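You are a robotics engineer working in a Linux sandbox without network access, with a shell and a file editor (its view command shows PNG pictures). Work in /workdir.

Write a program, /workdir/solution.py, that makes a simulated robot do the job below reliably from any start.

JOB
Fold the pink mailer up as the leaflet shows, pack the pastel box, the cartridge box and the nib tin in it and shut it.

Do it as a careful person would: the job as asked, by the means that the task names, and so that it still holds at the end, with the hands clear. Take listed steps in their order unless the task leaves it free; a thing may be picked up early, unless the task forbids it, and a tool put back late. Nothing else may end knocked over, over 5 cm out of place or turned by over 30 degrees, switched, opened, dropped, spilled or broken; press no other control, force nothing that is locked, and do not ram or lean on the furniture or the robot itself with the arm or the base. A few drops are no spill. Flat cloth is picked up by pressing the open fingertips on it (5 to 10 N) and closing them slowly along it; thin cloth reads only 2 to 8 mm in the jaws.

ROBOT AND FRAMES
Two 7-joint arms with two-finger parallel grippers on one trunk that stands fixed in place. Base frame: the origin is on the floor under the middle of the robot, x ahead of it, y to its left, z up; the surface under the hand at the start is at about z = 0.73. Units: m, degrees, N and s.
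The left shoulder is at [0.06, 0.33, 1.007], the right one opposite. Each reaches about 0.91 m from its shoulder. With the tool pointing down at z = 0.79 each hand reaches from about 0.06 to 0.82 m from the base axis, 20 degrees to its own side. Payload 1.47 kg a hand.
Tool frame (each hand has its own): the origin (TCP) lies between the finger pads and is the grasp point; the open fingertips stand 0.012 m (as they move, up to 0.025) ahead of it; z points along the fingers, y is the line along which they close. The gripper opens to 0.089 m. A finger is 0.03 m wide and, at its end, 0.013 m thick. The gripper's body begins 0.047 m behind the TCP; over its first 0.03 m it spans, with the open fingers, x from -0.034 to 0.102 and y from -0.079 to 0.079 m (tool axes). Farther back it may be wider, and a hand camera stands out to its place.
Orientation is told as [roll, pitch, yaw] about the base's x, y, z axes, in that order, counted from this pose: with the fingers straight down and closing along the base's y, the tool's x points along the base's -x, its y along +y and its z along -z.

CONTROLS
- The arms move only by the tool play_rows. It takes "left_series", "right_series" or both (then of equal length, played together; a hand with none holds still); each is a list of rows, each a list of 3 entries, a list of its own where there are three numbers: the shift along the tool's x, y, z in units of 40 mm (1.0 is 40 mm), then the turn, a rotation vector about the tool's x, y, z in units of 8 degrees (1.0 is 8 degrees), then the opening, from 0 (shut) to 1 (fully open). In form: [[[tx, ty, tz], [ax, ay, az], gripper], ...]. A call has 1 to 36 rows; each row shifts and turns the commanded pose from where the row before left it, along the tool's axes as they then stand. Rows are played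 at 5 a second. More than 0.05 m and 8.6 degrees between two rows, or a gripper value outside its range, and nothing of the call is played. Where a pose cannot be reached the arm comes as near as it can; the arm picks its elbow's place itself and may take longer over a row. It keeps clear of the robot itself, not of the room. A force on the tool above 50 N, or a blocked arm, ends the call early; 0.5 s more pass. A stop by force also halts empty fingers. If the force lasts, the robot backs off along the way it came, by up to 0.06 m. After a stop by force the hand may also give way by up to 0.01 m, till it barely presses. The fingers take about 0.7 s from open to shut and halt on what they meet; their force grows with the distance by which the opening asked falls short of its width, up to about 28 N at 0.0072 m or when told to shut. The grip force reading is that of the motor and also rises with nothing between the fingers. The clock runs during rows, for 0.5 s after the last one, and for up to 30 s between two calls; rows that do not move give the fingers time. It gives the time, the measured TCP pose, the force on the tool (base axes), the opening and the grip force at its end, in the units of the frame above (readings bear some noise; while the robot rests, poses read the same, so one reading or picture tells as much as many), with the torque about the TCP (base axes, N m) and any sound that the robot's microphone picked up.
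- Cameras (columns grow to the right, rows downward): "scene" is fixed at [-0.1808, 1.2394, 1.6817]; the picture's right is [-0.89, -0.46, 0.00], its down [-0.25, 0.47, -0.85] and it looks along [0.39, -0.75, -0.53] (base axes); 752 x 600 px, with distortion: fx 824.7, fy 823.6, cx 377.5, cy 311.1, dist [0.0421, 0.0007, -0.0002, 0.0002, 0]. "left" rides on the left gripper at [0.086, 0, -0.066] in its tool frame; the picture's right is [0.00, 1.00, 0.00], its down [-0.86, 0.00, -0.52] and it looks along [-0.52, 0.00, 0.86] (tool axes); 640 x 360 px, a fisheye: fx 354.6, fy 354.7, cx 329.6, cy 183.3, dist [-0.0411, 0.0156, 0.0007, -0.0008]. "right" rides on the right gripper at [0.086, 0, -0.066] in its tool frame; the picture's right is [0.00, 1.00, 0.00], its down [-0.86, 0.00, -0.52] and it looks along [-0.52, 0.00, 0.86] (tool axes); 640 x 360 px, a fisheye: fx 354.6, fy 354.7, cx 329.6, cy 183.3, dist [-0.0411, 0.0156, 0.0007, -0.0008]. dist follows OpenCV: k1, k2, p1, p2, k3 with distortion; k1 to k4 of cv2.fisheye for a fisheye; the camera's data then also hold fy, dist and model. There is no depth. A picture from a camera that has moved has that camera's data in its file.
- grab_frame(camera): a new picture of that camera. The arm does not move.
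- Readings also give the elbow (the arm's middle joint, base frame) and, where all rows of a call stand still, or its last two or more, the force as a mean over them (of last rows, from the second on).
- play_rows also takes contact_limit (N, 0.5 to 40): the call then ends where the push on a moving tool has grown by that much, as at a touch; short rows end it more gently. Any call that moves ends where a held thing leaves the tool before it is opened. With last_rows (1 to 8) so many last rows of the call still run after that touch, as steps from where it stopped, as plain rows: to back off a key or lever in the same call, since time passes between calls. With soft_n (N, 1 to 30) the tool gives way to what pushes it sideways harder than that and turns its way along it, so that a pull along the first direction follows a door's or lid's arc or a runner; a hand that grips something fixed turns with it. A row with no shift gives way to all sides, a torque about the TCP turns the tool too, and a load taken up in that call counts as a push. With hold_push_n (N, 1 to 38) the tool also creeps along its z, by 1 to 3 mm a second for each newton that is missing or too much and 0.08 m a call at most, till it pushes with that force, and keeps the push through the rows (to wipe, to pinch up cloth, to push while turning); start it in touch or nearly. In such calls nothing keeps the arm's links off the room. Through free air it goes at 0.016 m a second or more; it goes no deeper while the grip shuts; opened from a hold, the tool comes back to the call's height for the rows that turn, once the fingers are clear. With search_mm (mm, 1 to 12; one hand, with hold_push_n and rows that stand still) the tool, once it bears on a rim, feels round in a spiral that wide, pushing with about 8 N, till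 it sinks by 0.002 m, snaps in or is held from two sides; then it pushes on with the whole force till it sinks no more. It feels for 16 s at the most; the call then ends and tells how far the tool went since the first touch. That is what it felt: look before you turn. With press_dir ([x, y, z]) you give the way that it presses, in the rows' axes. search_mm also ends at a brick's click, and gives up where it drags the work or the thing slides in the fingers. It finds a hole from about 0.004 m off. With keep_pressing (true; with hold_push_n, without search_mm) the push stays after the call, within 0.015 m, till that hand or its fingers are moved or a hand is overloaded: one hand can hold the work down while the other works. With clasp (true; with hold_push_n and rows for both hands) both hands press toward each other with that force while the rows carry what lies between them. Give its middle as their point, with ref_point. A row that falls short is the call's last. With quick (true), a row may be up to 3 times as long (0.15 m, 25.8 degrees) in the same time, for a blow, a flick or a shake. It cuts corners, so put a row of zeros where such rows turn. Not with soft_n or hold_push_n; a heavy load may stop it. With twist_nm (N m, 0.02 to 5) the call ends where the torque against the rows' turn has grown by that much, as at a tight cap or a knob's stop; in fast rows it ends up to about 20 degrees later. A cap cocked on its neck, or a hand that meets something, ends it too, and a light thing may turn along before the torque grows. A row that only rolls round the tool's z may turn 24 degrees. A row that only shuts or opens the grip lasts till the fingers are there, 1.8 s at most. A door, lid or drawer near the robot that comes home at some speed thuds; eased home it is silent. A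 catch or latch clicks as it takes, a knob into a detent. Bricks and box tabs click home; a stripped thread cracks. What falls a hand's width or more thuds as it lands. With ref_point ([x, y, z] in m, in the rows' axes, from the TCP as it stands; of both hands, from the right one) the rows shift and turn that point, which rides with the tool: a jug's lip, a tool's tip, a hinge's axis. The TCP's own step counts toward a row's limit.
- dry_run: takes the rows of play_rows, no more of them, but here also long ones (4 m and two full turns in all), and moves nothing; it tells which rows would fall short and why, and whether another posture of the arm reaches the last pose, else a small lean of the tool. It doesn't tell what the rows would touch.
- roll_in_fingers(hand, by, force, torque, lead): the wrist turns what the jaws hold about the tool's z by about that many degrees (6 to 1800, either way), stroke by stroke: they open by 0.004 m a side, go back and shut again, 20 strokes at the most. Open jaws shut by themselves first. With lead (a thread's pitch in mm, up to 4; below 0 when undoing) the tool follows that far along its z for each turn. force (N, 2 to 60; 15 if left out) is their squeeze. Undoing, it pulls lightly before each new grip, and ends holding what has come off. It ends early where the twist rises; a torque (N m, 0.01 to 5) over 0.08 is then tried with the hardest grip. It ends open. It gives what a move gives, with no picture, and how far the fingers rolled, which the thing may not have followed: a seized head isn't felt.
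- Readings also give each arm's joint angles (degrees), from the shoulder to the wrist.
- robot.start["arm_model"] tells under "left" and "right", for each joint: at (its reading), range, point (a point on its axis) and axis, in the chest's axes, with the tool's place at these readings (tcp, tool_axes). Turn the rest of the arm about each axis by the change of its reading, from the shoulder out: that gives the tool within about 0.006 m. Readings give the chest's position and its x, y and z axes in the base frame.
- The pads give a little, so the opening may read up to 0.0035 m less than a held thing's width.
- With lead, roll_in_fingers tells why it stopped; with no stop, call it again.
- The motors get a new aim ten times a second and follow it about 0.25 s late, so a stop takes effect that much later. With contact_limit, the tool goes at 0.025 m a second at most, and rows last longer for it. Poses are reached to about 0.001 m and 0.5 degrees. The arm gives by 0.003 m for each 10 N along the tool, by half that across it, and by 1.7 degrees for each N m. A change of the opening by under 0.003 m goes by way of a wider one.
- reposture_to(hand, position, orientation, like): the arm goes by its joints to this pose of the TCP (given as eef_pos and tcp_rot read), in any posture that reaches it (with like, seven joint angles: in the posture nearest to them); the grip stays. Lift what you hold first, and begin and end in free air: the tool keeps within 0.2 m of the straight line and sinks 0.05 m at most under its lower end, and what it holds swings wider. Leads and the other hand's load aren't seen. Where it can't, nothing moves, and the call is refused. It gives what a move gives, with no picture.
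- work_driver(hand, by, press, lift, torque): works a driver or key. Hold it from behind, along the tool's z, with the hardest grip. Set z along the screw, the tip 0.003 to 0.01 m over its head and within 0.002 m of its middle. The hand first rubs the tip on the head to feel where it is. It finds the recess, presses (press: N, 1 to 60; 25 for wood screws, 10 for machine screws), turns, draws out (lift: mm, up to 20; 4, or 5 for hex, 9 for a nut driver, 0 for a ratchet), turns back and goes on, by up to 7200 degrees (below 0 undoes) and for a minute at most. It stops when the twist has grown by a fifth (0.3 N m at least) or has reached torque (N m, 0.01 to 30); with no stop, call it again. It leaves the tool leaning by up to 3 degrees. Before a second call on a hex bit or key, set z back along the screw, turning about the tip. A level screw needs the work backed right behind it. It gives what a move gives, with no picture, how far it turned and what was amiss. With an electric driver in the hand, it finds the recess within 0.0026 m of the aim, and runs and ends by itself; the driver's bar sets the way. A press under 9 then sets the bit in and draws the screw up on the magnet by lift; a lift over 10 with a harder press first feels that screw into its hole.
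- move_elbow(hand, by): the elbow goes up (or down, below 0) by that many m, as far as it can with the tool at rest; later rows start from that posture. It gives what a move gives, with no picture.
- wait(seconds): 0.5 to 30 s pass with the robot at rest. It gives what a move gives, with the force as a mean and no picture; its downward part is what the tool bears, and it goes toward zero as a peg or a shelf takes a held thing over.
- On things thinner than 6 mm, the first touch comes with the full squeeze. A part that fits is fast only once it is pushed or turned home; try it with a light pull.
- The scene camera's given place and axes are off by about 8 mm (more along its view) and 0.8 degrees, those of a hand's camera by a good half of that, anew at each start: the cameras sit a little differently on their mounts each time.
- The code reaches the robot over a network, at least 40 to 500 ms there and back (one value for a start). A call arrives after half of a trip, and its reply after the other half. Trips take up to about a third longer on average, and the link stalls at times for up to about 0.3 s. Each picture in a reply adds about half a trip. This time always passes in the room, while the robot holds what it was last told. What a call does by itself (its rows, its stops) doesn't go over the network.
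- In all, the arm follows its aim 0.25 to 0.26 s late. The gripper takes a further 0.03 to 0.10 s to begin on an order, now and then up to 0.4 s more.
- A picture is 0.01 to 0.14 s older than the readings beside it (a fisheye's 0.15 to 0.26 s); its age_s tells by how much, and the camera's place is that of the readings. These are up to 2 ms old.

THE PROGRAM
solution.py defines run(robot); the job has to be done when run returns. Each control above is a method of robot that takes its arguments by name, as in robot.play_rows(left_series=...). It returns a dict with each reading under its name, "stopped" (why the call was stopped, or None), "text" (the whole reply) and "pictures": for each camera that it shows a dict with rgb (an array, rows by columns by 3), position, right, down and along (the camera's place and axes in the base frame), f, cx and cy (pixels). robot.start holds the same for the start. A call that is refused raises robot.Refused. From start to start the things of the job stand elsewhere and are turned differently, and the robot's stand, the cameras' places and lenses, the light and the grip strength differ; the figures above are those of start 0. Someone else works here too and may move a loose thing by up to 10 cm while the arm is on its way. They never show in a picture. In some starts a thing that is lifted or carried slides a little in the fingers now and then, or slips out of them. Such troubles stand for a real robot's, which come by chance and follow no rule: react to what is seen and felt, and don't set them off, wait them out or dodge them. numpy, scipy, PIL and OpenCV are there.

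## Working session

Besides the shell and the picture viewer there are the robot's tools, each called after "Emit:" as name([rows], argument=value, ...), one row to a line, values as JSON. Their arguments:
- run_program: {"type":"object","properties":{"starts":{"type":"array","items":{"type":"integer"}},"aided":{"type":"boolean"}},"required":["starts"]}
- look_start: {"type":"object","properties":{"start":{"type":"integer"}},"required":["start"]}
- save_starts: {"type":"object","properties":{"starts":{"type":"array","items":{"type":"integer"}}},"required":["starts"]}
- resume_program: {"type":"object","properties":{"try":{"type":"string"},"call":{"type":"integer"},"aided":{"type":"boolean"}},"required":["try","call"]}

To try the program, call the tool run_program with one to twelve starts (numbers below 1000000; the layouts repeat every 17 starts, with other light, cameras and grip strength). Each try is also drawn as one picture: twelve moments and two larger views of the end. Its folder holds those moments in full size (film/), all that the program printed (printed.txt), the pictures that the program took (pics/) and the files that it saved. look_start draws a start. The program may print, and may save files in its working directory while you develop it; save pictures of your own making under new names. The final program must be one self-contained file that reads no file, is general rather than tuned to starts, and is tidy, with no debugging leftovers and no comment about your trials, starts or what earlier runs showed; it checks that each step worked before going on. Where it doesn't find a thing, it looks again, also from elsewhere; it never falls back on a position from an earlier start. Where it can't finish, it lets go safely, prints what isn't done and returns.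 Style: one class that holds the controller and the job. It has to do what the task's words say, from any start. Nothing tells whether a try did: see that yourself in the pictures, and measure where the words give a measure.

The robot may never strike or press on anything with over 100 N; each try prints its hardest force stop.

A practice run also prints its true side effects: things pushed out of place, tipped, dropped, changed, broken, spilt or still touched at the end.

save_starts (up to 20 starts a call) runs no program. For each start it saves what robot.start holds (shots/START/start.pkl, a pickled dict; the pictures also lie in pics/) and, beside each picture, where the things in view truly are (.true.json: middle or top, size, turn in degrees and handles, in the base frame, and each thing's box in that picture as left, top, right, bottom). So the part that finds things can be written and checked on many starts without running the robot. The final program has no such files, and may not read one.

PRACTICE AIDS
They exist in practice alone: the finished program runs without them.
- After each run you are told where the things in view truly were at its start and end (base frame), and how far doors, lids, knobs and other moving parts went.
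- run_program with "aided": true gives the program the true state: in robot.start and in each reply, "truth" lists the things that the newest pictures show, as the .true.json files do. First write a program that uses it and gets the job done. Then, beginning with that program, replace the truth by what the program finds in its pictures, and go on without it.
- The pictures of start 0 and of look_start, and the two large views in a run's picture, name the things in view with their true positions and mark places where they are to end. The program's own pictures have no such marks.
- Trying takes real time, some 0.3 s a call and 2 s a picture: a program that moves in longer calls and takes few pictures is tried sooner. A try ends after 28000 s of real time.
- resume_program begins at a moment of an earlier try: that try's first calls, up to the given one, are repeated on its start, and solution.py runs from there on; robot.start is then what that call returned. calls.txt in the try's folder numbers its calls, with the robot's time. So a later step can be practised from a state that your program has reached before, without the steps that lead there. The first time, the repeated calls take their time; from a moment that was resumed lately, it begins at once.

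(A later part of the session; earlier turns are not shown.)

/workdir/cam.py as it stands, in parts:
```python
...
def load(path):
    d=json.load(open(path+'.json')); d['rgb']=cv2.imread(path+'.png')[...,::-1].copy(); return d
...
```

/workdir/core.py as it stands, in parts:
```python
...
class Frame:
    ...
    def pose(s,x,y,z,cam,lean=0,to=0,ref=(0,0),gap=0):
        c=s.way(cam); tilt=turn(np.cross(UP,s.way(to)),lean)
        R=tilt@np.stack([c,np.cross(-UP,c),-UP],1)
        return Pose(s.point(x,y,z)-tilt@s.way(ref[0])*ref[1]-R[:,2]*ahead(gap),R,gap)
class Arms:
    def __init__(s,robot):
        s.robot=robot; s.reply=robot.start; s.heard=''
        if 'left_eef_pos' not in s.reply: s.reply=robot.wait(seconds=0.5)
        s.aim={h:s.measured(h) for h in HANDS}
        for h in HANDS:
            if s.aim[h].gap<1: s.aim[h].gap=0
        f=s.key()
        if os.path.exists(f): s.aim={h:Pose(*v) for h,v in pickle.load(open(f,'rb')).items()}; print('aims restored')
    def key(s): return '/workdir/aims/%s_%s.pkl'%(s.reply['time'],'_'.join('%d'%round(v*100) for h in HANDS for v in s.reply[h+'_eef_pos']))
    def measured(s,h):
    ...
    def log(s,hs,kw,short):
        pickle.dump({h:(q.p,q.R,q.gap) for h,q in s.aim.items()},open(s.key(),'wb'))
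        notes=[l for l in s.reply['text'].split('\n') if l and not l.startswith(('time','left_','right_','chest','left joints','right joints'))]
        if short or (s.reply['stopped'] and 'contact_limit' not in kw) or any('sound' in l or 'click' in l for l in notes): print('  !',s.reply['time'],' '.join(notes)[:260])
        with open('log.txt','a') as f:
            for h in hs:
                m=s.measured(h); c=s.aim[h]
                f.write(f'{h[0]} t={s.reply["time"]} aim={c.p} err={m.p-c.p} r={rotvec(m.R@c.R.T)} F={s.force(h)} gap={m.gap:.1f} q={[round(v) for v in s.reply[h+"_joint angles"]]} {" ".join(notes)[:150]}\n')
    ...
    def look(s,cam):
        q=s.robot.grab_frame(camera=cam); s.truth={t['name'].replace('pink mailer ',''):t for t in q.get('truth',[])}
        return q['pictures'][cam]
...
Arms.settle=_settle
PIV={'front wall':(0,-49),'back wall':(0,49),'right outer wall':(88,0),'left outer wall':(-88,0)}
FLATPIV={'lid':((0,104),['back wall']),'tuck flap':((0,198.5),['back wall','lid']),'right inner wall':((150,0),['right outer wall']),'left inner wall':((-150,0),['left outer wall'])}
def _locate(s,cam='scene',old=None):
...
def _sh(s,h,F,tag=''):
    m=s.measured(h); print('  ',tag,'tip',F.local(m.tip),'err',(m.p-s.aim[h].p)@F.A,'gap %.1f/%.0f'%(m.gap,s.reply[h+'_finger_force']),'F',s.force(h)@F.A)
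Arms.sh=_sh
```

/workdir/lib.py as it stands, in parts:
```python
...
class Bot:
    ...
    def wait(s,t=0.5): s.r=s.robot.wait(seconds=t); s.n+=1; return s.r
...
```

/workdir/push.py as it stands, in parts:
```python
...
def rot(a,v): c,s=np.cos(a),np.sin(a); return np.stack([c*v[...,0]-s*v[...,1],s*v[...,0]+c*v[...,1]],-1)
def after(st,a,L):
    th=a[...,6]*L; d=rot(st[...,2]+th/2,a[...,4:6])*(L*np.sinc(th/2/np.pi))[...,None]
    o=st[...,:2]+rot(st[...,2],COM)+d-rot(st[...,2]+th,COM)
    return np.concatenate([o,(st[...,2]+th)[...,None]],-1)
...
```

```bash
cd /workdir; cat > job.py <<'E'
import re
from collections import namedtuple

import numpy as np
from scipy.spatial.transform import Rotation

Pose = namedtuple('Pose', 'p R gap step', defaults=(25,))
Frame = namedtuple('Frame', 'origin axes')

HANDS = ('left', 'right')
OTHER = {'left': 'right', 'right': 'left'}
SIDE = {'left': -1, 'right': 1}
SHOULDER = {'left': np.array([60., 330., 0.]), 'right': np.array([60., -330., 0.])}
UP = np.array([0., 0., 1.])
TOOL_DOWN = np.diag([-1., 1., -1.])
OPEN = 88.8
CARD = 2.6


def vec(*values):
    return np.array(values, float)


def cos(angle):
    return np.cos(np.radians(angle))


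def sin(angle):
    return np.sin(np.radians(angle))


def heading(angle):
    return vec(cos(angle), sin(angle), 0)


def azimuth(v):
    return np.degrees(np.arctan2(v[1], v[0]))


def wrap(angle):
    return (angle + 180) % 360 - 180


def turn(axis, angle):
    return Rotation.from_rotvec(np.asarray(axis, float) * angle, degrees=True).as_matrix()


def rotvec(R):
    return Rotation.from_matrix(R).as_rotvec(degrees=True)


def ahead(gap):
    """How far the fingertips stand ahead of the TCP at this opening."""
    return np.sqrt(55 ** 2 - (gap / 2 - 8.9) ** 2) - 29.85


def tip(pose):
    return pose.p + pose.R[:, 2] * ahead(pose.gap)


def shifted(pose, by, step=25):
    return Pose(pose.p + by, pose.R, pose.gap, step)


def point(frame, *local):
    return frame.origin + frame.axes @ vec(*local)


def inner(frame, x, y, angle):
    """A frame that stands at (x, y) of another, turned by the angle."""
    return Frame(point(frame, x, y, 0), frame.axes @ turn(UP, angle))


def stance(frame, spot, camera, lean=(0, 0), gap=0, part=(0, 0), step=25):
    """The pose that puts a part of the fingertips (an offset from their middle) on a spot of the frame.

    camera is the heading of the camera's side, lean how far the wrist leans toward the frame's x and y.
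    """
    side = frame.axes @ heading(camera)
    tilt = turn(np.cross(UP, frame.axes @ vec(*lean, 0)), 1)
    R = tilt @ np.stack([side, np.cross(side, UP), -UP], 1)
    return Pose(point(frame, *spot) - tilt @ frame.axes @ vec(*part, 0) - R[:, 2] * ahead(gap), R, gap, step)


class MailerJob:
    def __init__(self, robot):
        self.robot = robot
        self.reply = robot.start
        self.aim = {hand: self.measured(hand) for hand in HANDS}
        self.table = Frame(vec(0, 0, 730), np.eye(3))
        self.box = None

    # Controller

    def measured(self, hand):
        R = Rotation.from_euler('xyz', self.reply[hand + '_tcp_rot'], degrees=True).as_matrix() @ TOOL_DOWN
        return Pose(1000 * vec(*self.reply[hand + '_eef_pos']), R, 1000 * self.reply[hand + '_finger_gap'])

    def force(self, hand):
        return vec(*self.reply.get(hand + '_mean force', self.reply[hand + '_contact_force']))

    def route(self, hand, poses, swing=6):
        """One pose a row, from the present aim through the given poses."""
        path = [self.aim[hand]]
        for goal in poses:
            start = path[-1]
            spin = rotvec(start.R.T @ goal.R)
            rows = max(np.linalg.norm(goal.p - start.p) / goal.step, np.linalg.norm(spin) / swing)
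            rows = max(1, int(np.ceil(rows - 1e-3)))
            path += [Pose(start.p + (goal.p - start.p) * k / rows, start.R @ turn(spin, k / rows), goal.gap)
                     for k in range(1, rows + 1)]
        return path[1:]

    def rows(self, hand, path):
        return [[(a.R.T @ (b.p - a.p) / 40).tolist(), (rotvec(a.R.T @ b.R) / 8).tolist(),
                 float(np.clip(b.gap / OPEN, 0, 1))] for a, b in zip([self.aim[hand]] + path, path)]

    def send(self, hand, path, **options):
        self.reply = self.robot.play_rows(**{hand + '_series': self.rows(hand, path)}, **options)
        stopped = self.reply['stopped']
        if stopped or 'short by' in self.reply['text']:
            self.aim[hand] = self.measured(hand)._replace(gap=path[-1].gap)
            return stopped or 'out of reach'
        self.aim[hand] = path[-1]
        return None

    def move(self, hand, *poses, swing=6, rest=0, **options):
        """Moves through the poses; gives None, or why the hand did not get there."""
        path = self.route(hand, poses, swing)
        path += [path[-1]] * rest
        for first in range(0, len(path), 36):
            trouble = self.send(hand, path[first:first + 36], **options)
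            if trouble:
                return trouble
        return None

    def home(self, hand, pose):
        """Goes to a pose in free air by the joints, in the arm's natural posture."""
        outward = azimuth(pose.p - SHOULDER[hand])
        like = [SIDE[hand] * outward, 10, 0, 120, 0, 50, -SIDE[hand] * wrap(azimuth(pose.R[:, 0]) - outward)]
        angles = Rotation.from_matrix(pose.R @ TOOL_DOWN).as_euler('xyz', degrees=True)
        self.reply = self.robot.reposture_to(hand=hand, position=(pose.p / 1000).tolist(),
                                             orientation=angles.tolist(), like=like)
        self.aim[hand] = pose._replace(gap=self.aim[hand].gap)

    def upright(self, pose, height):
        axis = np.cross(pose.R[:, 2], -UP)
        R = turn(axis / max(np.linalg.norm(axis), 1e-9), np.degrees(np.arccos(min(1, -pose.R[2, 2])))) @ pose.R
        spot = tip(pose)
        spot[2] = max(spot[2], self.table.origin[2] + height)
        return Pose(spot + UP * ahead(pose.gap), R, pose.gap, 50)

    def fly(self, hand, goal, height):
        """Rises to the height, turns the way that the wrist allows, crosses over and eases down to the goal."""
        a, b = self.upright(self.aim[hand], height), self.upright(goal, height)
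        out_a, out_b = azimuth(a.p - SHOULDER[hand]), azimuth(b.p - SHOULDER[hand])
        spin = wrap(azimuth(b.R[:, 0]) - out_b) - wrap(azimuth(a.R[:, 0]) - out_a) + wrap(out_b - out_a)
        rows = int(max(1, np.ceil(abs(spin) / 22), np.ceil(np.linalg.norm(b.p - a.p) / 50)))
        across = [Pose(a.p + (b.p - a.p) * k / rows, turn(UP, spin * k / rows) @ a.R, goal.gap, 50)
                  for k in range(1, rows + 1)]
        drop = tip(b)[2] - tip(goal)[2]
        down = [shifted(goal, UP * rise, 45) for rise in (drop, 70, 40, 20, 7, 0) if rise <= drop + 1e-6]
        return self.move(hand, a, a, *across, *down, swing=22.5, quick=True)

    def land(self, hand, pose, sink):
        """The poses that set the fingers down gently and push them in by sink, without a sideways thrust."""
        back = heading(azimuth(SHOULDER[hand] - pose.p))
        return [shifted(pose, 5 * UP, 8), shifted(pose, -2 * UP, 2), shifted(pose, (0.3 * back - UP) * sink, 2.5)]

    def hold(self, hand, pose, height, push=28):
        """Pins the card to the table with the shut fingers."""
        self.fly(hand, shifted(pose, 20 * UP), height)
        self.move(hand, *self.land(hand, pose, 7), rest=1)
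        sink = 7 * np.clip(push / max(self.force(hand)[2], 1), 0.8, 2)
        self.move(hand, self.land(hand, pose, sink)[-1], rest=1)

    # Folding

    def half(self, hand):
        """The mailer's frame, mirrored so that +x is this hand's side."""
        return Frame(self.box.origin, self.box.axes @ np.diag([SIDE[hand], 1, 1]))

    def lift_edge(self, hand, hinge, length, camera, upto, height, depth=0, lean=4, press=4):
        """Presses a finger pad on a flap's edge and carries it up round the hinge (the frame's y axis)."""
        def pad(angle, radius, below=0, step=12):
            spot = (radius * cos(angle), 0, radius * sin(angle) - depth - below)
            return stance(hinge, spot, camera, (lean, 0), OPEN, (OPEN / 2, 0), step)
        self.fly(hand, pad(0, length + 8, -25), height)
        self.move(hand, *self.land(hand, pad(0, length + 8), 1.5), pad(0, length + 1, 1.5, 4), pad(0, length - press, 1.5, 1.5), rest=1)
        self.note(hand, hinge, 'preload')
        arc = [pad(angle, length - press - np.interp(angle, (0, 45, 75), (0, 0, 12))) for angle in np.arange(4, upto + 1, 4)]
        self.move(hand, *arc)
        self.note(hand, hinge, 'lifted')

    def note(self, hand, frame, tag):
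        pass
E
cat > dev.py <<'E'
import os,pickle,importlib
from job import *
np.set_printoptions(precision=1,suppress=True,linewidth=200)
PIV={'front wall':(0,-49),'back wall':(0,49),'right outer wall':(88,0),'left outer wall':(-88,0)}
FLATPIV={'lid':((0,104),['back wall']),'tuck flap':((0,198.5),['back wall','lid']),'right inner wall':((150,0),['right outer wall']),'left inner wall':((-150,0),['left outer wall'])}
class Dev(MailerJob):
    def __init__(s,robot):
        if 'left_eef_pos' not in robot.start: robot.start=robot.wait(seconds=0.5)
        super().__init__(robot)
        best=None
        for f in os.listdir('/workdir/aims'):
            if not f.startswith('j'): continue
            v=np.array(f[1:-4].split('_'),float)
            d=np.abs(v[1:]-s.key()[1:]).max()+abs(v[0]-s.key()[0])*0.3
            if d<3 and (best is None or d<best[0]): best=(d,f)
        if best and s.reply['time']>0:
            s.__dict__.update(pickle.load(open('/workdir/aims/'+best[1],'rb'))); print('restored %.1f'%best[0])
    def key(s): return np.r_[s.reply['time'],[1000*v for h in HANDS for v in s.reply[h+'_eef_pos']]]
    def save(s):
        pickle.dump({k:v for k,v in s.__dict__.items() if k not in('robot','reply','truth')},open('/workdir/aims/j'+'_'.join('%.1f'%v for v in s.key())+'.pkl','wb'))
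    def mark(s,tag):
        s.reply=s.robot.wait(seconds=0.5); s.save(); print('MARK',tag,s.reply['time'])
    def log(s,h,trouble=None):
        notes=' '.join(l for l in s.reply['text'].split('\n') if l and not l.startswith(('time','left_','right_','chest','left joints','right joints','stops so far')))
        if trouble or 'sound' in notes or 'click' in notes: print('  !',h,s.reply['time'],notes[:170])
        m=s.measured(h); c=s.aim[h]
        open('log.txt','a').write(f'{h[0]} t={s.reply["time"]} aim={c.p} err={m.p-c.p} F={s.force(h)} gap={m.gap:.1f} q={[round(v) for v in s.reply[h+"_joint angles"]]} {notes[:150]}\n')
    def send(s,h,path,**kw):
        t=super().send(h,path,**kw); s.log(h,t); return t
    def home(s,h,p): super().home(h,p); s.log(h)
    def note(s,h,F,tag):
        m=s.measured(h); print('  ',tag,h[0],'tip',(tip(m)-F.origin)@F.axes,'err',(m.p-s.aim[h].p)@F.axes,'gap %.1f/%.0f'%(m.gap,s.reply[h+'_finger_force']),'F',s.force(h)@F.axes)
    def locate(s,cam='scene',use=True):
        q=s.robot.grab_frame(camera=cam); t=s.truth={t['name'].replace('pink mailer ',''):t for t in q.get('truth',[])}
        m=t.get('pink mailer'); ang=' '.join('%s=%d'%(''.join(w[0] for w in k.split()),round(v['now'])) for k,v in sorted(t.items()) if 'now' in v and abs(v['now'])>1.5)
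        if not m: print('   unseen',ang); return
        A=[(0,0)];Bp=[m['centre'][:2]]
        for k,v in PIV.items():
            if k in t: A.append(v); Bp.append(t[k]['pivot'][:2])
        for k,(v,pre) in FLATPIV.items():
            if k in t and all(p in t and abs(t[p]['now'])<4 for p in pre): A.append(v); Bp.append(t[k]['pivot'][:2])
        A=np.array(A,float); Bp=1000*np.array(Bp); a=A-A.mean(0); b=Bp-Bp.mean(0)
        y0=np.radians(m['yaw']); W=2*60**2
        yaw=np.degrees(np.arctan2((a[:,0]*b[:,1]-a[:,1]*b[:,0]).sum()+W*np.sin(y0),(a*b).sum()+W*np.cos(y0)))
        o=Bp.mean(0)-turn(UP,yaw)[:2,:2]@A.mean(0)
        print('   at',o,'%.1f'%yaw,'tilt',m['tilt'],'t=%.0f'%s.reply['time'],ang)
        if use: s.box=Frame(vec(*o,730),turn(UP,yaw))
E
cat > solution.py <<'E'
import sys; sys.path.insert(0,'/workdir')
from dev import *
from push import after,rot
def run(robot):
    s=Dev(robot); B=s.table; h='right'
    s.locate()
    s.home('left',stance(B,(400,300,200),90,gap=OPEN)); s.home(h,stance(B,(400,-330,200),-90,gap=OPEN))
    st=vec(336.3,-125.9,np.radians(-102.8)); f=heading(216)[:2]; r=vec(84,152)
    a=vec(84,201,*f,*f,(r[0]*f[1]-r[1]*f[0])/122**2)
    p=stance(B,(*(st[:2]+rot(st[2],a[:2]-14*f)),0),-90)
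    s.fly(h,shifted(p,20*UP),100)
    s.move(h,*s.land(h,p,3),*[stance(B,(*(q[:2]+rot(q[2],a[:2])),-3),-90,step=10) for q in (after(st,a,np.array(l)) for l in np.linspace(0,44,5))])
    s.move(h,shifted(s.aim[h],vec(5,-5,20))); s.fly(h,stance(B,(400,-330,200),-90,gap=OPEN),100)
    s.locate(); s.mark('placed'); print([k for k in s.reply if 'right' in k])
    s.hold('left',stance(s.half('left'),(45,15,CARD),0,(14,8)),100); s.note('left',s.box,'hold')
    s.mark('held')
    F=inner(s.half(h),55,-49,-90)
    s.lift_edge(h,F,55,90,100,100,depth=8,lean=12); s.note('left',s.box,'hold'); s.locate(h,False)
    s.move(h,shifted(s.aim[h],F.axes@vec(45,0,0),10),shifted(s.aim[h],F.axes@vec(50,0,50))); s.locate(h)
    s.mark('front')
    F=inner(s.half(h),20,49,90)
    s.lift_edge(h,F,199,-90,76,130); s.note('left',s.box,'hold'); s.locate('scene',False)
E
```

```text
(no output)
```

Emit:
run_program(starts=[0], aided=true)

```text
start 0: the program ran to its end; ended at 71 s after 25 calls; force stops 0; side effects: post box is still touched; picture: runs/044_start0/film.png
truly, at the start (base frame, m): pink mailer middle [0.336, -0.126, 0.731], turned -103.0 degrees; pastel box middle [0.499, 0.161, 0.739], turned -111.0 degrees; pink mailer inside top [0.34, -0.126, 0.733], turned -103.0 degrees; cartridge box middle [0.599, 0.105, 0.738], turned -114.0 degrees; nib tin middle [0.302, 0.188, 0.738], turned -58.0 degrees; pink mailer tuck flap middle [0.553, -0.175, 0.731], turned to -0.0 degrees (shut 90.0, open 0.0); pink mailer lid middle [0.484, -0.159, 0.731], turned to -0.0 degrees (shut 90.0, open 0.0); pink mailer right lid wing middle [0.463, -0.254, 0.731], turned to 0.0 degrees (shut 90.0, open 0.0); pink mailer left lid wing middle [0.506, -0.065, 0.731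], turned to 0.0 degrees (shut 90.0, open 0.0); pink mailer back wall middle [0.411, -0.143, 0.731], turned to -0.0 degrees (shut 90.0, open 0.0); mailer leaflet middle [0.752, -0.064, 0.863], turned -92.0 degrees; pink mailer right back ear middle [0.386, -0.246, 0.731], turned to 0.0 degrees (shut 90.0, open 0.0); pink mailer left back ear middle [0.433, -0.039, 0.731], turned to 0.0 degrees (shut 90.0, open 0.0); teal art marker cap middle [0.42, 0.289, 0.74], turned 82.0 degrees; yellow art marker cap middle [0.328, 0.286, 0.74], turned 102.0 degrees; pink mailer right outer wall middle [0.31, -0.239, 0.731], turned to -0.0 degrees (shut 90.0, open 0.0)
truly, at the end (base frame, m): pink mailer middle [0.312, -0.094, 0.731], turned -89.0 degrees; pastel box middle [0.499, 0.161, 0.739], turned -111.0 degrees; pink mailer inside top [0.316, -0.094, 0.733], turned -89.0 degrees; cartridge box middle [0.599, 0.105, 0.738], turned -114.0 degrees; nib tin middle [0.302, 0.188, 0.738], turned -58.0 degrees; pink mailer left outer wall middle [0.309, 0.022, 0.732], turned to 0.1 degrees (shut 90.0, open 0.0); pink mailer back wall middle [0.388, -0.093, 0.732], turned to 0.1 degrees (shut 90.0, open 0.0); pink mailer left back ear middle [0.384, 0.013, 0.732], turned to 0.1 degrees (shut 90.0, open 0.0); pink mailer left wall top middle [0.308, 0.052, 0.732], turned to -0.0 degrees (shut 90.0, open 0.0); pink mailer front wall middle [0.236, -0.096, 0.732], turned to 0.5 degrees (shut 90.0, open 0.0); pink mailer left front ear middle [0.234, 0.01, 0.732], turned to 0.0 degrees (shut 90.0, open 0.0); pink mailer left inner wall middle [0.308, 0.082, 0.732], turned to -0.0 degrees (shut 90.0, open 0.0); pink mailer left lid wing middle [0.461, 0.006, 0.732], turned to 0.0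 degrees (shut 90.0, open 0.0); pink mailer lid middle [0.463, -0.091, 0.732], turned to -0.0 degrees (shut 90.0, open 0.0); pink mailer right back ear middle [0.389, -0.199, 0.732], turned to 0.0 degrees (shut 90.0, open 0.0); pink mailer right outer wall middle [0.314, -0.21, 0.732], turned to 0.1 degrees (shut 90.0, open 0.0)
truly, parts that move: pink mailer tuck flap turns from 90 (shut) to 0 (open) degrees: -0 at the start, -0 to -0 on the way, -0 at the end; pink mailer lid turns from 90 (shut) to 0 (open) degrees: -0 at the start, -0 to -0 on the way, -0 at the end; pink mailer right lid wing turns from 90 (shut) to 0 (open) degrees: 0 at the start, 0 to 0.2 on the way, 0.2 at the end; pink mailer left lid wing turns from 90 (shut) to 0 (open) degrees: 0 at the start, 0 to 0 on the way, 0 at the end; pink mailer back wall turns from 90 (shut) to 0 (open) degrees: -0 at the start, -0 to 0.1 on the way, 0.1 at the end; pink mailer right back ear turns from 90 (shut) to 0 (open) degrees: 0 at the start, 0 to 0 on the way, 0 at the end; pink mailer left back ear turns from 90 (shut) to 0 (open) degrees: 0 at the start, 0 to 0.1 on the way, 0.1 at the end; pink mailer right outer wall turns from 90 (shut) to 0 (open) degrees: -0 at the start, -0 to 0.1 on the way, 0.1 at the end
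   at [ 336.3 -125.9] -102.8 tilt 0 t=0 
   at [309. -93.] -89.0 tilt 0 t=23 
MARK placed 25.1
['right_eef_pos', 'right_tcp_rot', 'right_contact_force', 'right_mean force', 'right_moment', 'right_finger_gap', 'right_finger_force', 'right_joint angles', 'right_elbow']
   hold l tip [-44.8  13.8   5.9] err [ 2.1  0.  10.9] gap 0.0/22 F [-4.6 -6.1 25.2]
MARK held 34.6
   preload r tip [ 8.8 -0.5  3. ] err [ 1.3 -0.5  3.3] gap 88.9/0 F [2.  0.2 1.1]
   lifted r tip [-49.9   0.5  43.2] err [0.3 0.5 3.6] gap 88.9/0 F [-0.1  0.4  0.3]
   hold l tip [-44.2  15.2   6.1] err [ 2.7  1.3 11.1] gap 0.0/22 F [-4.1 -5.5 24.8]
   at [311. -94.] -88.8 tilt 0 t=49 
   at [311. -94.] -88.8 tilt 0 t=52 
MARK front 53.9
   preload r tip [151.5   1.1   5.9] err [0.7 1.1 4.3] gap 88.9/1 F [0.7 1.1 1. ]
   lifted r tip [ -0.8   0.7 184.5] err [-0.8  0.7  3.8] gap 88.9/0 F [ 0.2 -0.6  0.1]
   hold l tip [-44.8  13.7   5.8] err [ 3.1  1.7 10.8] gap 0.0/22 F [-2.5 -3.9 24.3]
   at [311.9 -94.2] -88.7 tilt 0 t=71
```

```bash
cd /workdir; cut -c1-150 runs/044_start0/log.txt
```

```text
l t=6.3 aim=[400.  300.  942.2] err=[-0.1  0.6 -0.2] F=[ 0.1  0.1 -0.7] gap=88.7 q=[4, -24, 1, 144, 1, 59, 94] 
r t=11.7 aim=[ 400.  -330.   942.2] err=[-0.4 -0.2  0.4] F=[-0.3 -0.2  0.1] gap=89.0 q=[-1, -24, 1, 144, 0, 60, 90] 
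r t=15.0 aim=[ 519.2 -265.2  774.4] err=[-0.3  1.3  0.2] F=[0.4 0.  0.1] gap=0.4 q=[3, 18, 5, 130, -3, 32, 100] 
r t=19.2 aim=[ 514.  -183.4  751.4] err=[-0.2  0.7  3.1] F=[-2.1 -4.3 10.5] gap=0.4 q=[12, 23, 6, 127, -4, 30, 111] 
r t=20.4 aim=[ 519.  -188.4  771.4] err=[-0.2  1.  -0.2] F=[-0.4  0.  -0.1] gap=0.4 q=[11, 21, 6, 126, -4, 33, 110] 
r t=23.3 aim=[ 400.  -330.   942.2] err=[-0.5 -0.2 -1.2] F=[-0.7 -0.4  0.2] gap=88.9 q=[2, -24, -2, 144, -1, 59, 91] 
l t=29.2 aim=[326.5 -41.8 776.1] err=[-0.1  0.5 -0.5] F=[ 1.  -0.1  0. ] gap=0.0 q=[18, 18, 32, 137, 14, 23, 126] 
l t=32.1 aim=[325.3 -40.1 749.1] err=[-0.1 -2.  10.3] F=[-6.   3.4 25.9] gap=0.0 q=[19, 21, 31, 137, 13, 21, 127] 
l t=33.3 aim=[325.2 -40.  748.5] err=[ 0.  -2.1 10.9] F=[-6.2  4.5 25.2] gap=0.0 q=[19, 21, 31, 137, 13, 21, 127] 
r t=38.8 aim=[ 238.9 -149.2  768.1] err=[-1.2  2.2 -1.7] F=[-0.5  0.5  0.5] gap=88.9 q=[26, -18, 28, 178, -7, 10, 149] 
r t=43.2 aim=[ 250.9 -149.   741.6] err=[-1.3  0.5  3.3] F=[-2.  -0.2  1.1] gap=88.9 q=[-1, -7, 40, 174, -47, 4, 175] 
r t=49.0 aim=[ 308.6 -148.   781.5] err=[-0.3 -0.5  3.6] F=[ 0.1 -0.4  0.3] gap=88.9 q=[26, -12, 10, 169, -22, 14, 146] 
r t=52.0 aim=[ 258.6 -148.9  831.5] err=[-0.3 -0.7  3.6] F=[-0.5  1.   0.9] gap=88.9 q=[41, -35, 7, 175, -8, 32, 143] 
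r t=57.5 aim=[ 523.9 -109.7  770.2] err=[-1.9  1.8  2.7] F=[-0.6  0.6 -0.7] gap=88.9 q=[35, 27, -10, 115, 9, 42, 107] 
r t=61.4 aim=[ 511.9 -109.9  743.7] err=[0.7 1.1 4.3] F=[0.7 1.1 1. ] gap=88.9 q=[35, 29, -9, 117, 10, 38, 107] 
r t=69.5 aim=[ 373.9 -112.7  920.4] err=[-0.5  0.9  3.1] F=[-0.5  0.   1. ] gap=88.9 q=[41, -11, -7, 136, 1, 59, 122] 
r t=70.7 aim=[ 361.2 -113.   922.8] err=[-0.8  0.7  3.8] F=[ 0.2 -0.6  0.1] gap=88.9 q=[41, -14, -6, 138, 1, 59, 123] 
```

```bash
cd /workdir; python - <<'E'
t=open('job.py').read()
a=t.index("    def hold(self"); b=t.index("    # Folding")
t=t[:a]+'''    def hold(self, hand, pose, height, push=28):
        """Pins the card to the table with the shut fingers."""
        self.fly(hand, shifted(pose, 20 * UP), height)
        self.move(hand, *self.land(hand, pose, 5), rest=1)
        for _ in range(2):
            felt = self.force(hand)
            more = vec(felt[0] / 4, felt[1] / 4, (felt[2] - push) / 3)
            self.move(hand, shifted(self.aim[hand], np.clip(more, -6, 6), 2.5), rest=1)

'''+t[b:]
a=t.index("    def lift_edge"); b=t.index("    def note")
t=t[:a]+'''    def lift_edge(self, hand, hinge, length, camera, upto, height, depth=0, lean=4, press=5):
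        """Presses a finger pad on a flap's edge and carries it up round the hinge (the frame's y axis)."""
        def pad(angle, radius, below=0, step=12):
            spot = (radius * cos(angle), 0, radius * sin(angle) - depth - below)
            return stance(hinge, spot, camera, (lean, 0), OPEN, (OPEN / 2, 0), step)
        self.fly(hand, pad(0, length + 8, -25), height)
        self.move(hand, *self.land(hand, pad(0, length + 8), 1.5), pad(0, length + 2, 1.5, 4),
                  pad(0, length - 2, 1.5, 1.5), rest=1)
        radius = length - 2
        for _ in range(4):
            missing = press - self.force(hand) @ hinge.axes[:, 0]
            self.note(hand, hinge, 'preload')
            if missing < 1:
                break
            radius -= min(missing / 2, 3)
            self.move(hand, pad(0, radius, 1.5, 1.5), rest=1)
        arc = [pad(angle, radius - np.interp(angle, (0, 45, 75), (0, 0, 12))) for angle in np.arange(4, upto + 1, 4)]
        self.move(hand, *arc)
        self.note(hand, hinge, 'lifted')

'''+t[b:]
open('job.py','w').write(t)
E
cat > solution.py <<'E'
import sys; sys.path.insert(0,'/workdir')
from dev import *
def run(robot):
    s=Dev(robot); h='right'; B=s.table
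    p=stance(s.box,(158,69,0),0)
    s.fly(h,shifted(p,20*UP),100)
    s.move(h,*s.land(h,p,3),stance(s.box,(146,60,-3),0,step=8),stance(s.box,(120,57,-3),0,step=8))
    s.move(h,shifted(s.aim[h],vec(0,-5,20))); s.fly(h,stance(B,(400,-330,200),-90,gap=OPEN),100)
    s.locate(); s.mark('placed')
    s.hold('left',stance(s.half('left'),(45,15,CARD),0,(14,8)),100); s.note('left',s.box,'hold'); s.locate()
    s.mark('held')
    F=inner(s.half(h),45,-49,-90)
    s.lift_edge(h,F,55,90,100,100,depth=8,lean=10,press=6); s.note('left',s.box,'hold'); s.locate(h,False)
    s.move(h,shifted(s.aim[h],F.axes@vec(45,0,0),10),shifted(s.aim[h],F.axes@vec(50,0,50))); s.locate(h)
    s.mark('front')
    F=inner(s.half(h),20,49,90)
    s.lift_edge(h,F,199,-90,76,130,press=4); s.note('left',s.box,'hold'); s.locate('scene',False)
E
grep -n wait runs/044_start0/calls.txt
```

```text
9:9 25.1 s wait
13:13 34.6 s wait
20:20 53.9 s wait
```

Emit:
resume_program(try="044_start0", call=9, aided=true)

```text
start 0: the program ran to its end; ended at 88 s after 30 calls; force stops 0; side effects: post box is still touched; picture: runs/045_start0/film.png
truly, at the start (base frame, m): pink mailer middle [0.336, -0.126, 0.731], turned -103.0 degrees; pastel box middle [0.499, 0.161, 0.739], turned -111.0 degrees; pink mailer inside top [0.34, -0.126, 0.733], turned -103.0 degrees; cartridge box middle [0.599, 0.105, 0.738], turned -114.0 degrees; nib tin middle [0.302, 0.188, 0.738], turned -58.0 degrees; pink mailer tuck flap middle [0.553, -0.175, 0.731], turned to -0.0 degrees (shut 90.0, open 0.0); pink mailer lid middle [0.484, -0.159, 0.731], turned to -0.0 degrees (shut 90.0, open 0.0); pink mailer right lid wing middle [0.463, -0.254, 0.731], turned to 0.0 degrees (shut 90.0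, open 0.0); pink mailer left lid wing middle [0.506, -0.065, 0.731], turned to 0.0 degrees (shut 90.0, open 0.0); pink mailer back wall middle [0.411, -0.143, 0.731], turned to -0.0 degrees (shut 90.0, open 0.0); mailer leaflet middle [0.752, -0.064, 0.863], turned -92.0 degrees; pink mailer right back ear middle [0.386, -0.246, 0.731], turned to 0.0 degrees (shut 90.0, open 0.0); pink mailer left back ear middle [0.433, -0.039, 0.731], turned to 0.0 degrees (shut 90.0, open 0.0); teal art marker cap middle [0.42, 0.289, 0.74], turned 82.0 degrees; yellow art marker cap middle [0.328, 0.286, 0.74], turned 102.0 degrees; pink mailer right outer wall middle [0.31, -0.239, 0.731], turned to -0.0 degrees (shut 90.0, open 0.0)
truly, at the end (base frame, m): pink mailer middle [0.308, -0.069, 0.731], turned -88.0 degrees; pastel box middle [0.499, 0.161, 0.739], turned -111.0 degrees; pink mailer inside top [0.312, -0.069, 0.733], turned -88.0 degrees; cartridge box middle [0.599, 0.105, 0.738], turned -114.0 degrees; nib tin middle [0.302, 0.188, 0.738], turned -58.0 degrees; pink mailer left outer wall middle [0.304, 0.047, 0.732], turned to 0.1 degrees (shut 90.0, open 0.0); pink mailer back wall middle [0.384, -0.066, 0.732], turned to 0.8 degrees (shut 90.0, open 0.0); pink mailer left back ear middle [0.379, 0.04, 0.732], turned to 0.1 degrees (shut 90.0, open 0.0); pink mailer left wall top middle [0.303, 0.078, 0.732], turned to 0.0 degrees (shut 90.0, open 0.0); pink mailer front wall middle [0.231, -0.071, 0.732], turned to 0.1 degrees (shut 90.0, open 0.0); pink mailer left front ear middle [0.229, 0.035, 0.732], turned to 0.0 degrees (shut 90.0, open 0.0); pink mailer left inner wall middle [0.302, 0.108, 0.732], turned to -0.0 degrees (shut 90.0, open 0.0); pink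 mailer left lid wing middle [0.456, 0.033, 0.732], turned to -0.0 degrees (shut 90.0, open 0.0); pink mailer lid middle [0.459, -0.064, 0.732], turned to -1.3 degrees (shut 90.0, open 0.0); pink mailer right back ear middle [0.386, -0.172, 0.732], turned to 0.1 degrees (shut 90.0, open 0.0); pink mailer right outer wall middle [0.311, -0.185, 0.732], turned to 0.1 degrees (shut 90.0, open 0.0)
truly, parts that move: pink mailer tuck flap turns from 90 (shut) to 0 (open) degrees: -0 at the start, -0 to -0 on the way, 0 at the end; pink mailer lid turns from 90 (shut) to 0 (open) degrees: -0 at the start, -1.3 to 0.3 on the way, -1.3 at the end; pink mailer right lid wing turns from 90 (shut) to 0 (open) degrees: 0 at the start, 0 to 0.1 on the way, 0.1 at the end; pink mailer left lid wing turns from 90 (shut) to 0 (open) degrees: 0 at the start, 0 to 0 on the way, -0 at the end; pink mailer back wall turns from 90 (shut) to 0 (open) degrees: -0 at the start, -0 to 0.8 on the way, 0.8 at the end; pink mailer right back ear turns from 90 (shut) to 0 (open) degrees: 0 at the start, 0 to 0.1 on the way, 0.1 at the end; pink mailer left back ear turns from 90 (shut) to 0 (open) degrees: 0 at the start, 0 to 0.1 on the way, 0.1 at the end; pink mailer right outer wall turns from 90 (shut) to 0 (open) degrees: -0 at the start, -0 to 0.1 on the way, 0.1 at the end
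restored 0.5
   at [305. -68.] -90.0 tilt 0 t=36 
MARK placed 38.3
   hold l tip [-45.2  17.5   5.9] err [ 2.5  4.2 12.4] gap 0.2/22 F [-3.1 -3.2 28.2]
   at [304.8 -67.7] -89.7 tilt 0 t=48 
MARK held 49.4
   preload r tip [ 9.6 -0.4  0.1] err [ 0.3 -0.5  1.9] gap 88.7/0 F [-0.  -0.3  0.6]
   preload r tip [ 9.2 -0.6 -0.4] err [ 2.9 -0.7  1.4] gap 88.7/0 F [3.8 0.7 1.9]
   preload r tip [ 9.1 -0.8 -0.4] err [ 3.9 -0.9  1.4] gap 88.7/1 F [ 4.8  2.8 -1.6]
   preload r tip [ 8.7 -0.5 -0. ] err [ 4.1 -0.6  1.8] gap 88.7/0 F [ 4.1  1.5 -0.4]
  ! right 63.8 right hand out of reach, approached as far as the arm can: row 1 (row 1: the arm would meet the robot's body; short by 0.004 m and 0.0 degrees)
   lifted r tip [ 8.2 -0.2 -0.2] err [0. 0. 0.] gap 88.7/0 F [4.8 1.9 0.3]
   hold l tip [-44.6  18.3   5.9] err [ 2.7  4.6 12.4] gap 0.2/22 F [-3.5 -3.  28. ]
   at [306.  -67.8] -89.3 tilt 0 t=64 
  ! right 65.4 right hand out of reach, approached as far as the arm can: row 1 (row 1: the arm would meet the robot's body; short by 0.01 m and 0.0 degrees)
   at [306. -68.] -89.2 tilt 0 t=65 
MARK front 67.3
   preload r tip [157.2  -0.5   3.8] err [ 4.5 -0.5  2.3] gap 88.7/0 F [-0.2 -1.3 -0.9]
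   preload r tip [156.4  -0.3   4. ] err [ 5.7 -0.3  2.5] gap 88.7/0 F [ 2.5 -0.4 -0.5]
   preload r tip [156.3  -0.2   5. ] err [ 6.3 -0.3  3.5] gap 88.7/0 F [3.9 1.  0.1]
   lifted r tip [  1.9   0.6 180.8] err [2.1 0.6 1. ] gap 88.7/0 F [-0.4 -0.4  0.8]
   hold l tip [-44.2  18.4   5.8] err [ 3.2  5.4 12.3] gap 0.2/23 F [-1.6 -0.4 26.3]
   at [308.  -68.9] -88.1 tilt 0 t=88
```

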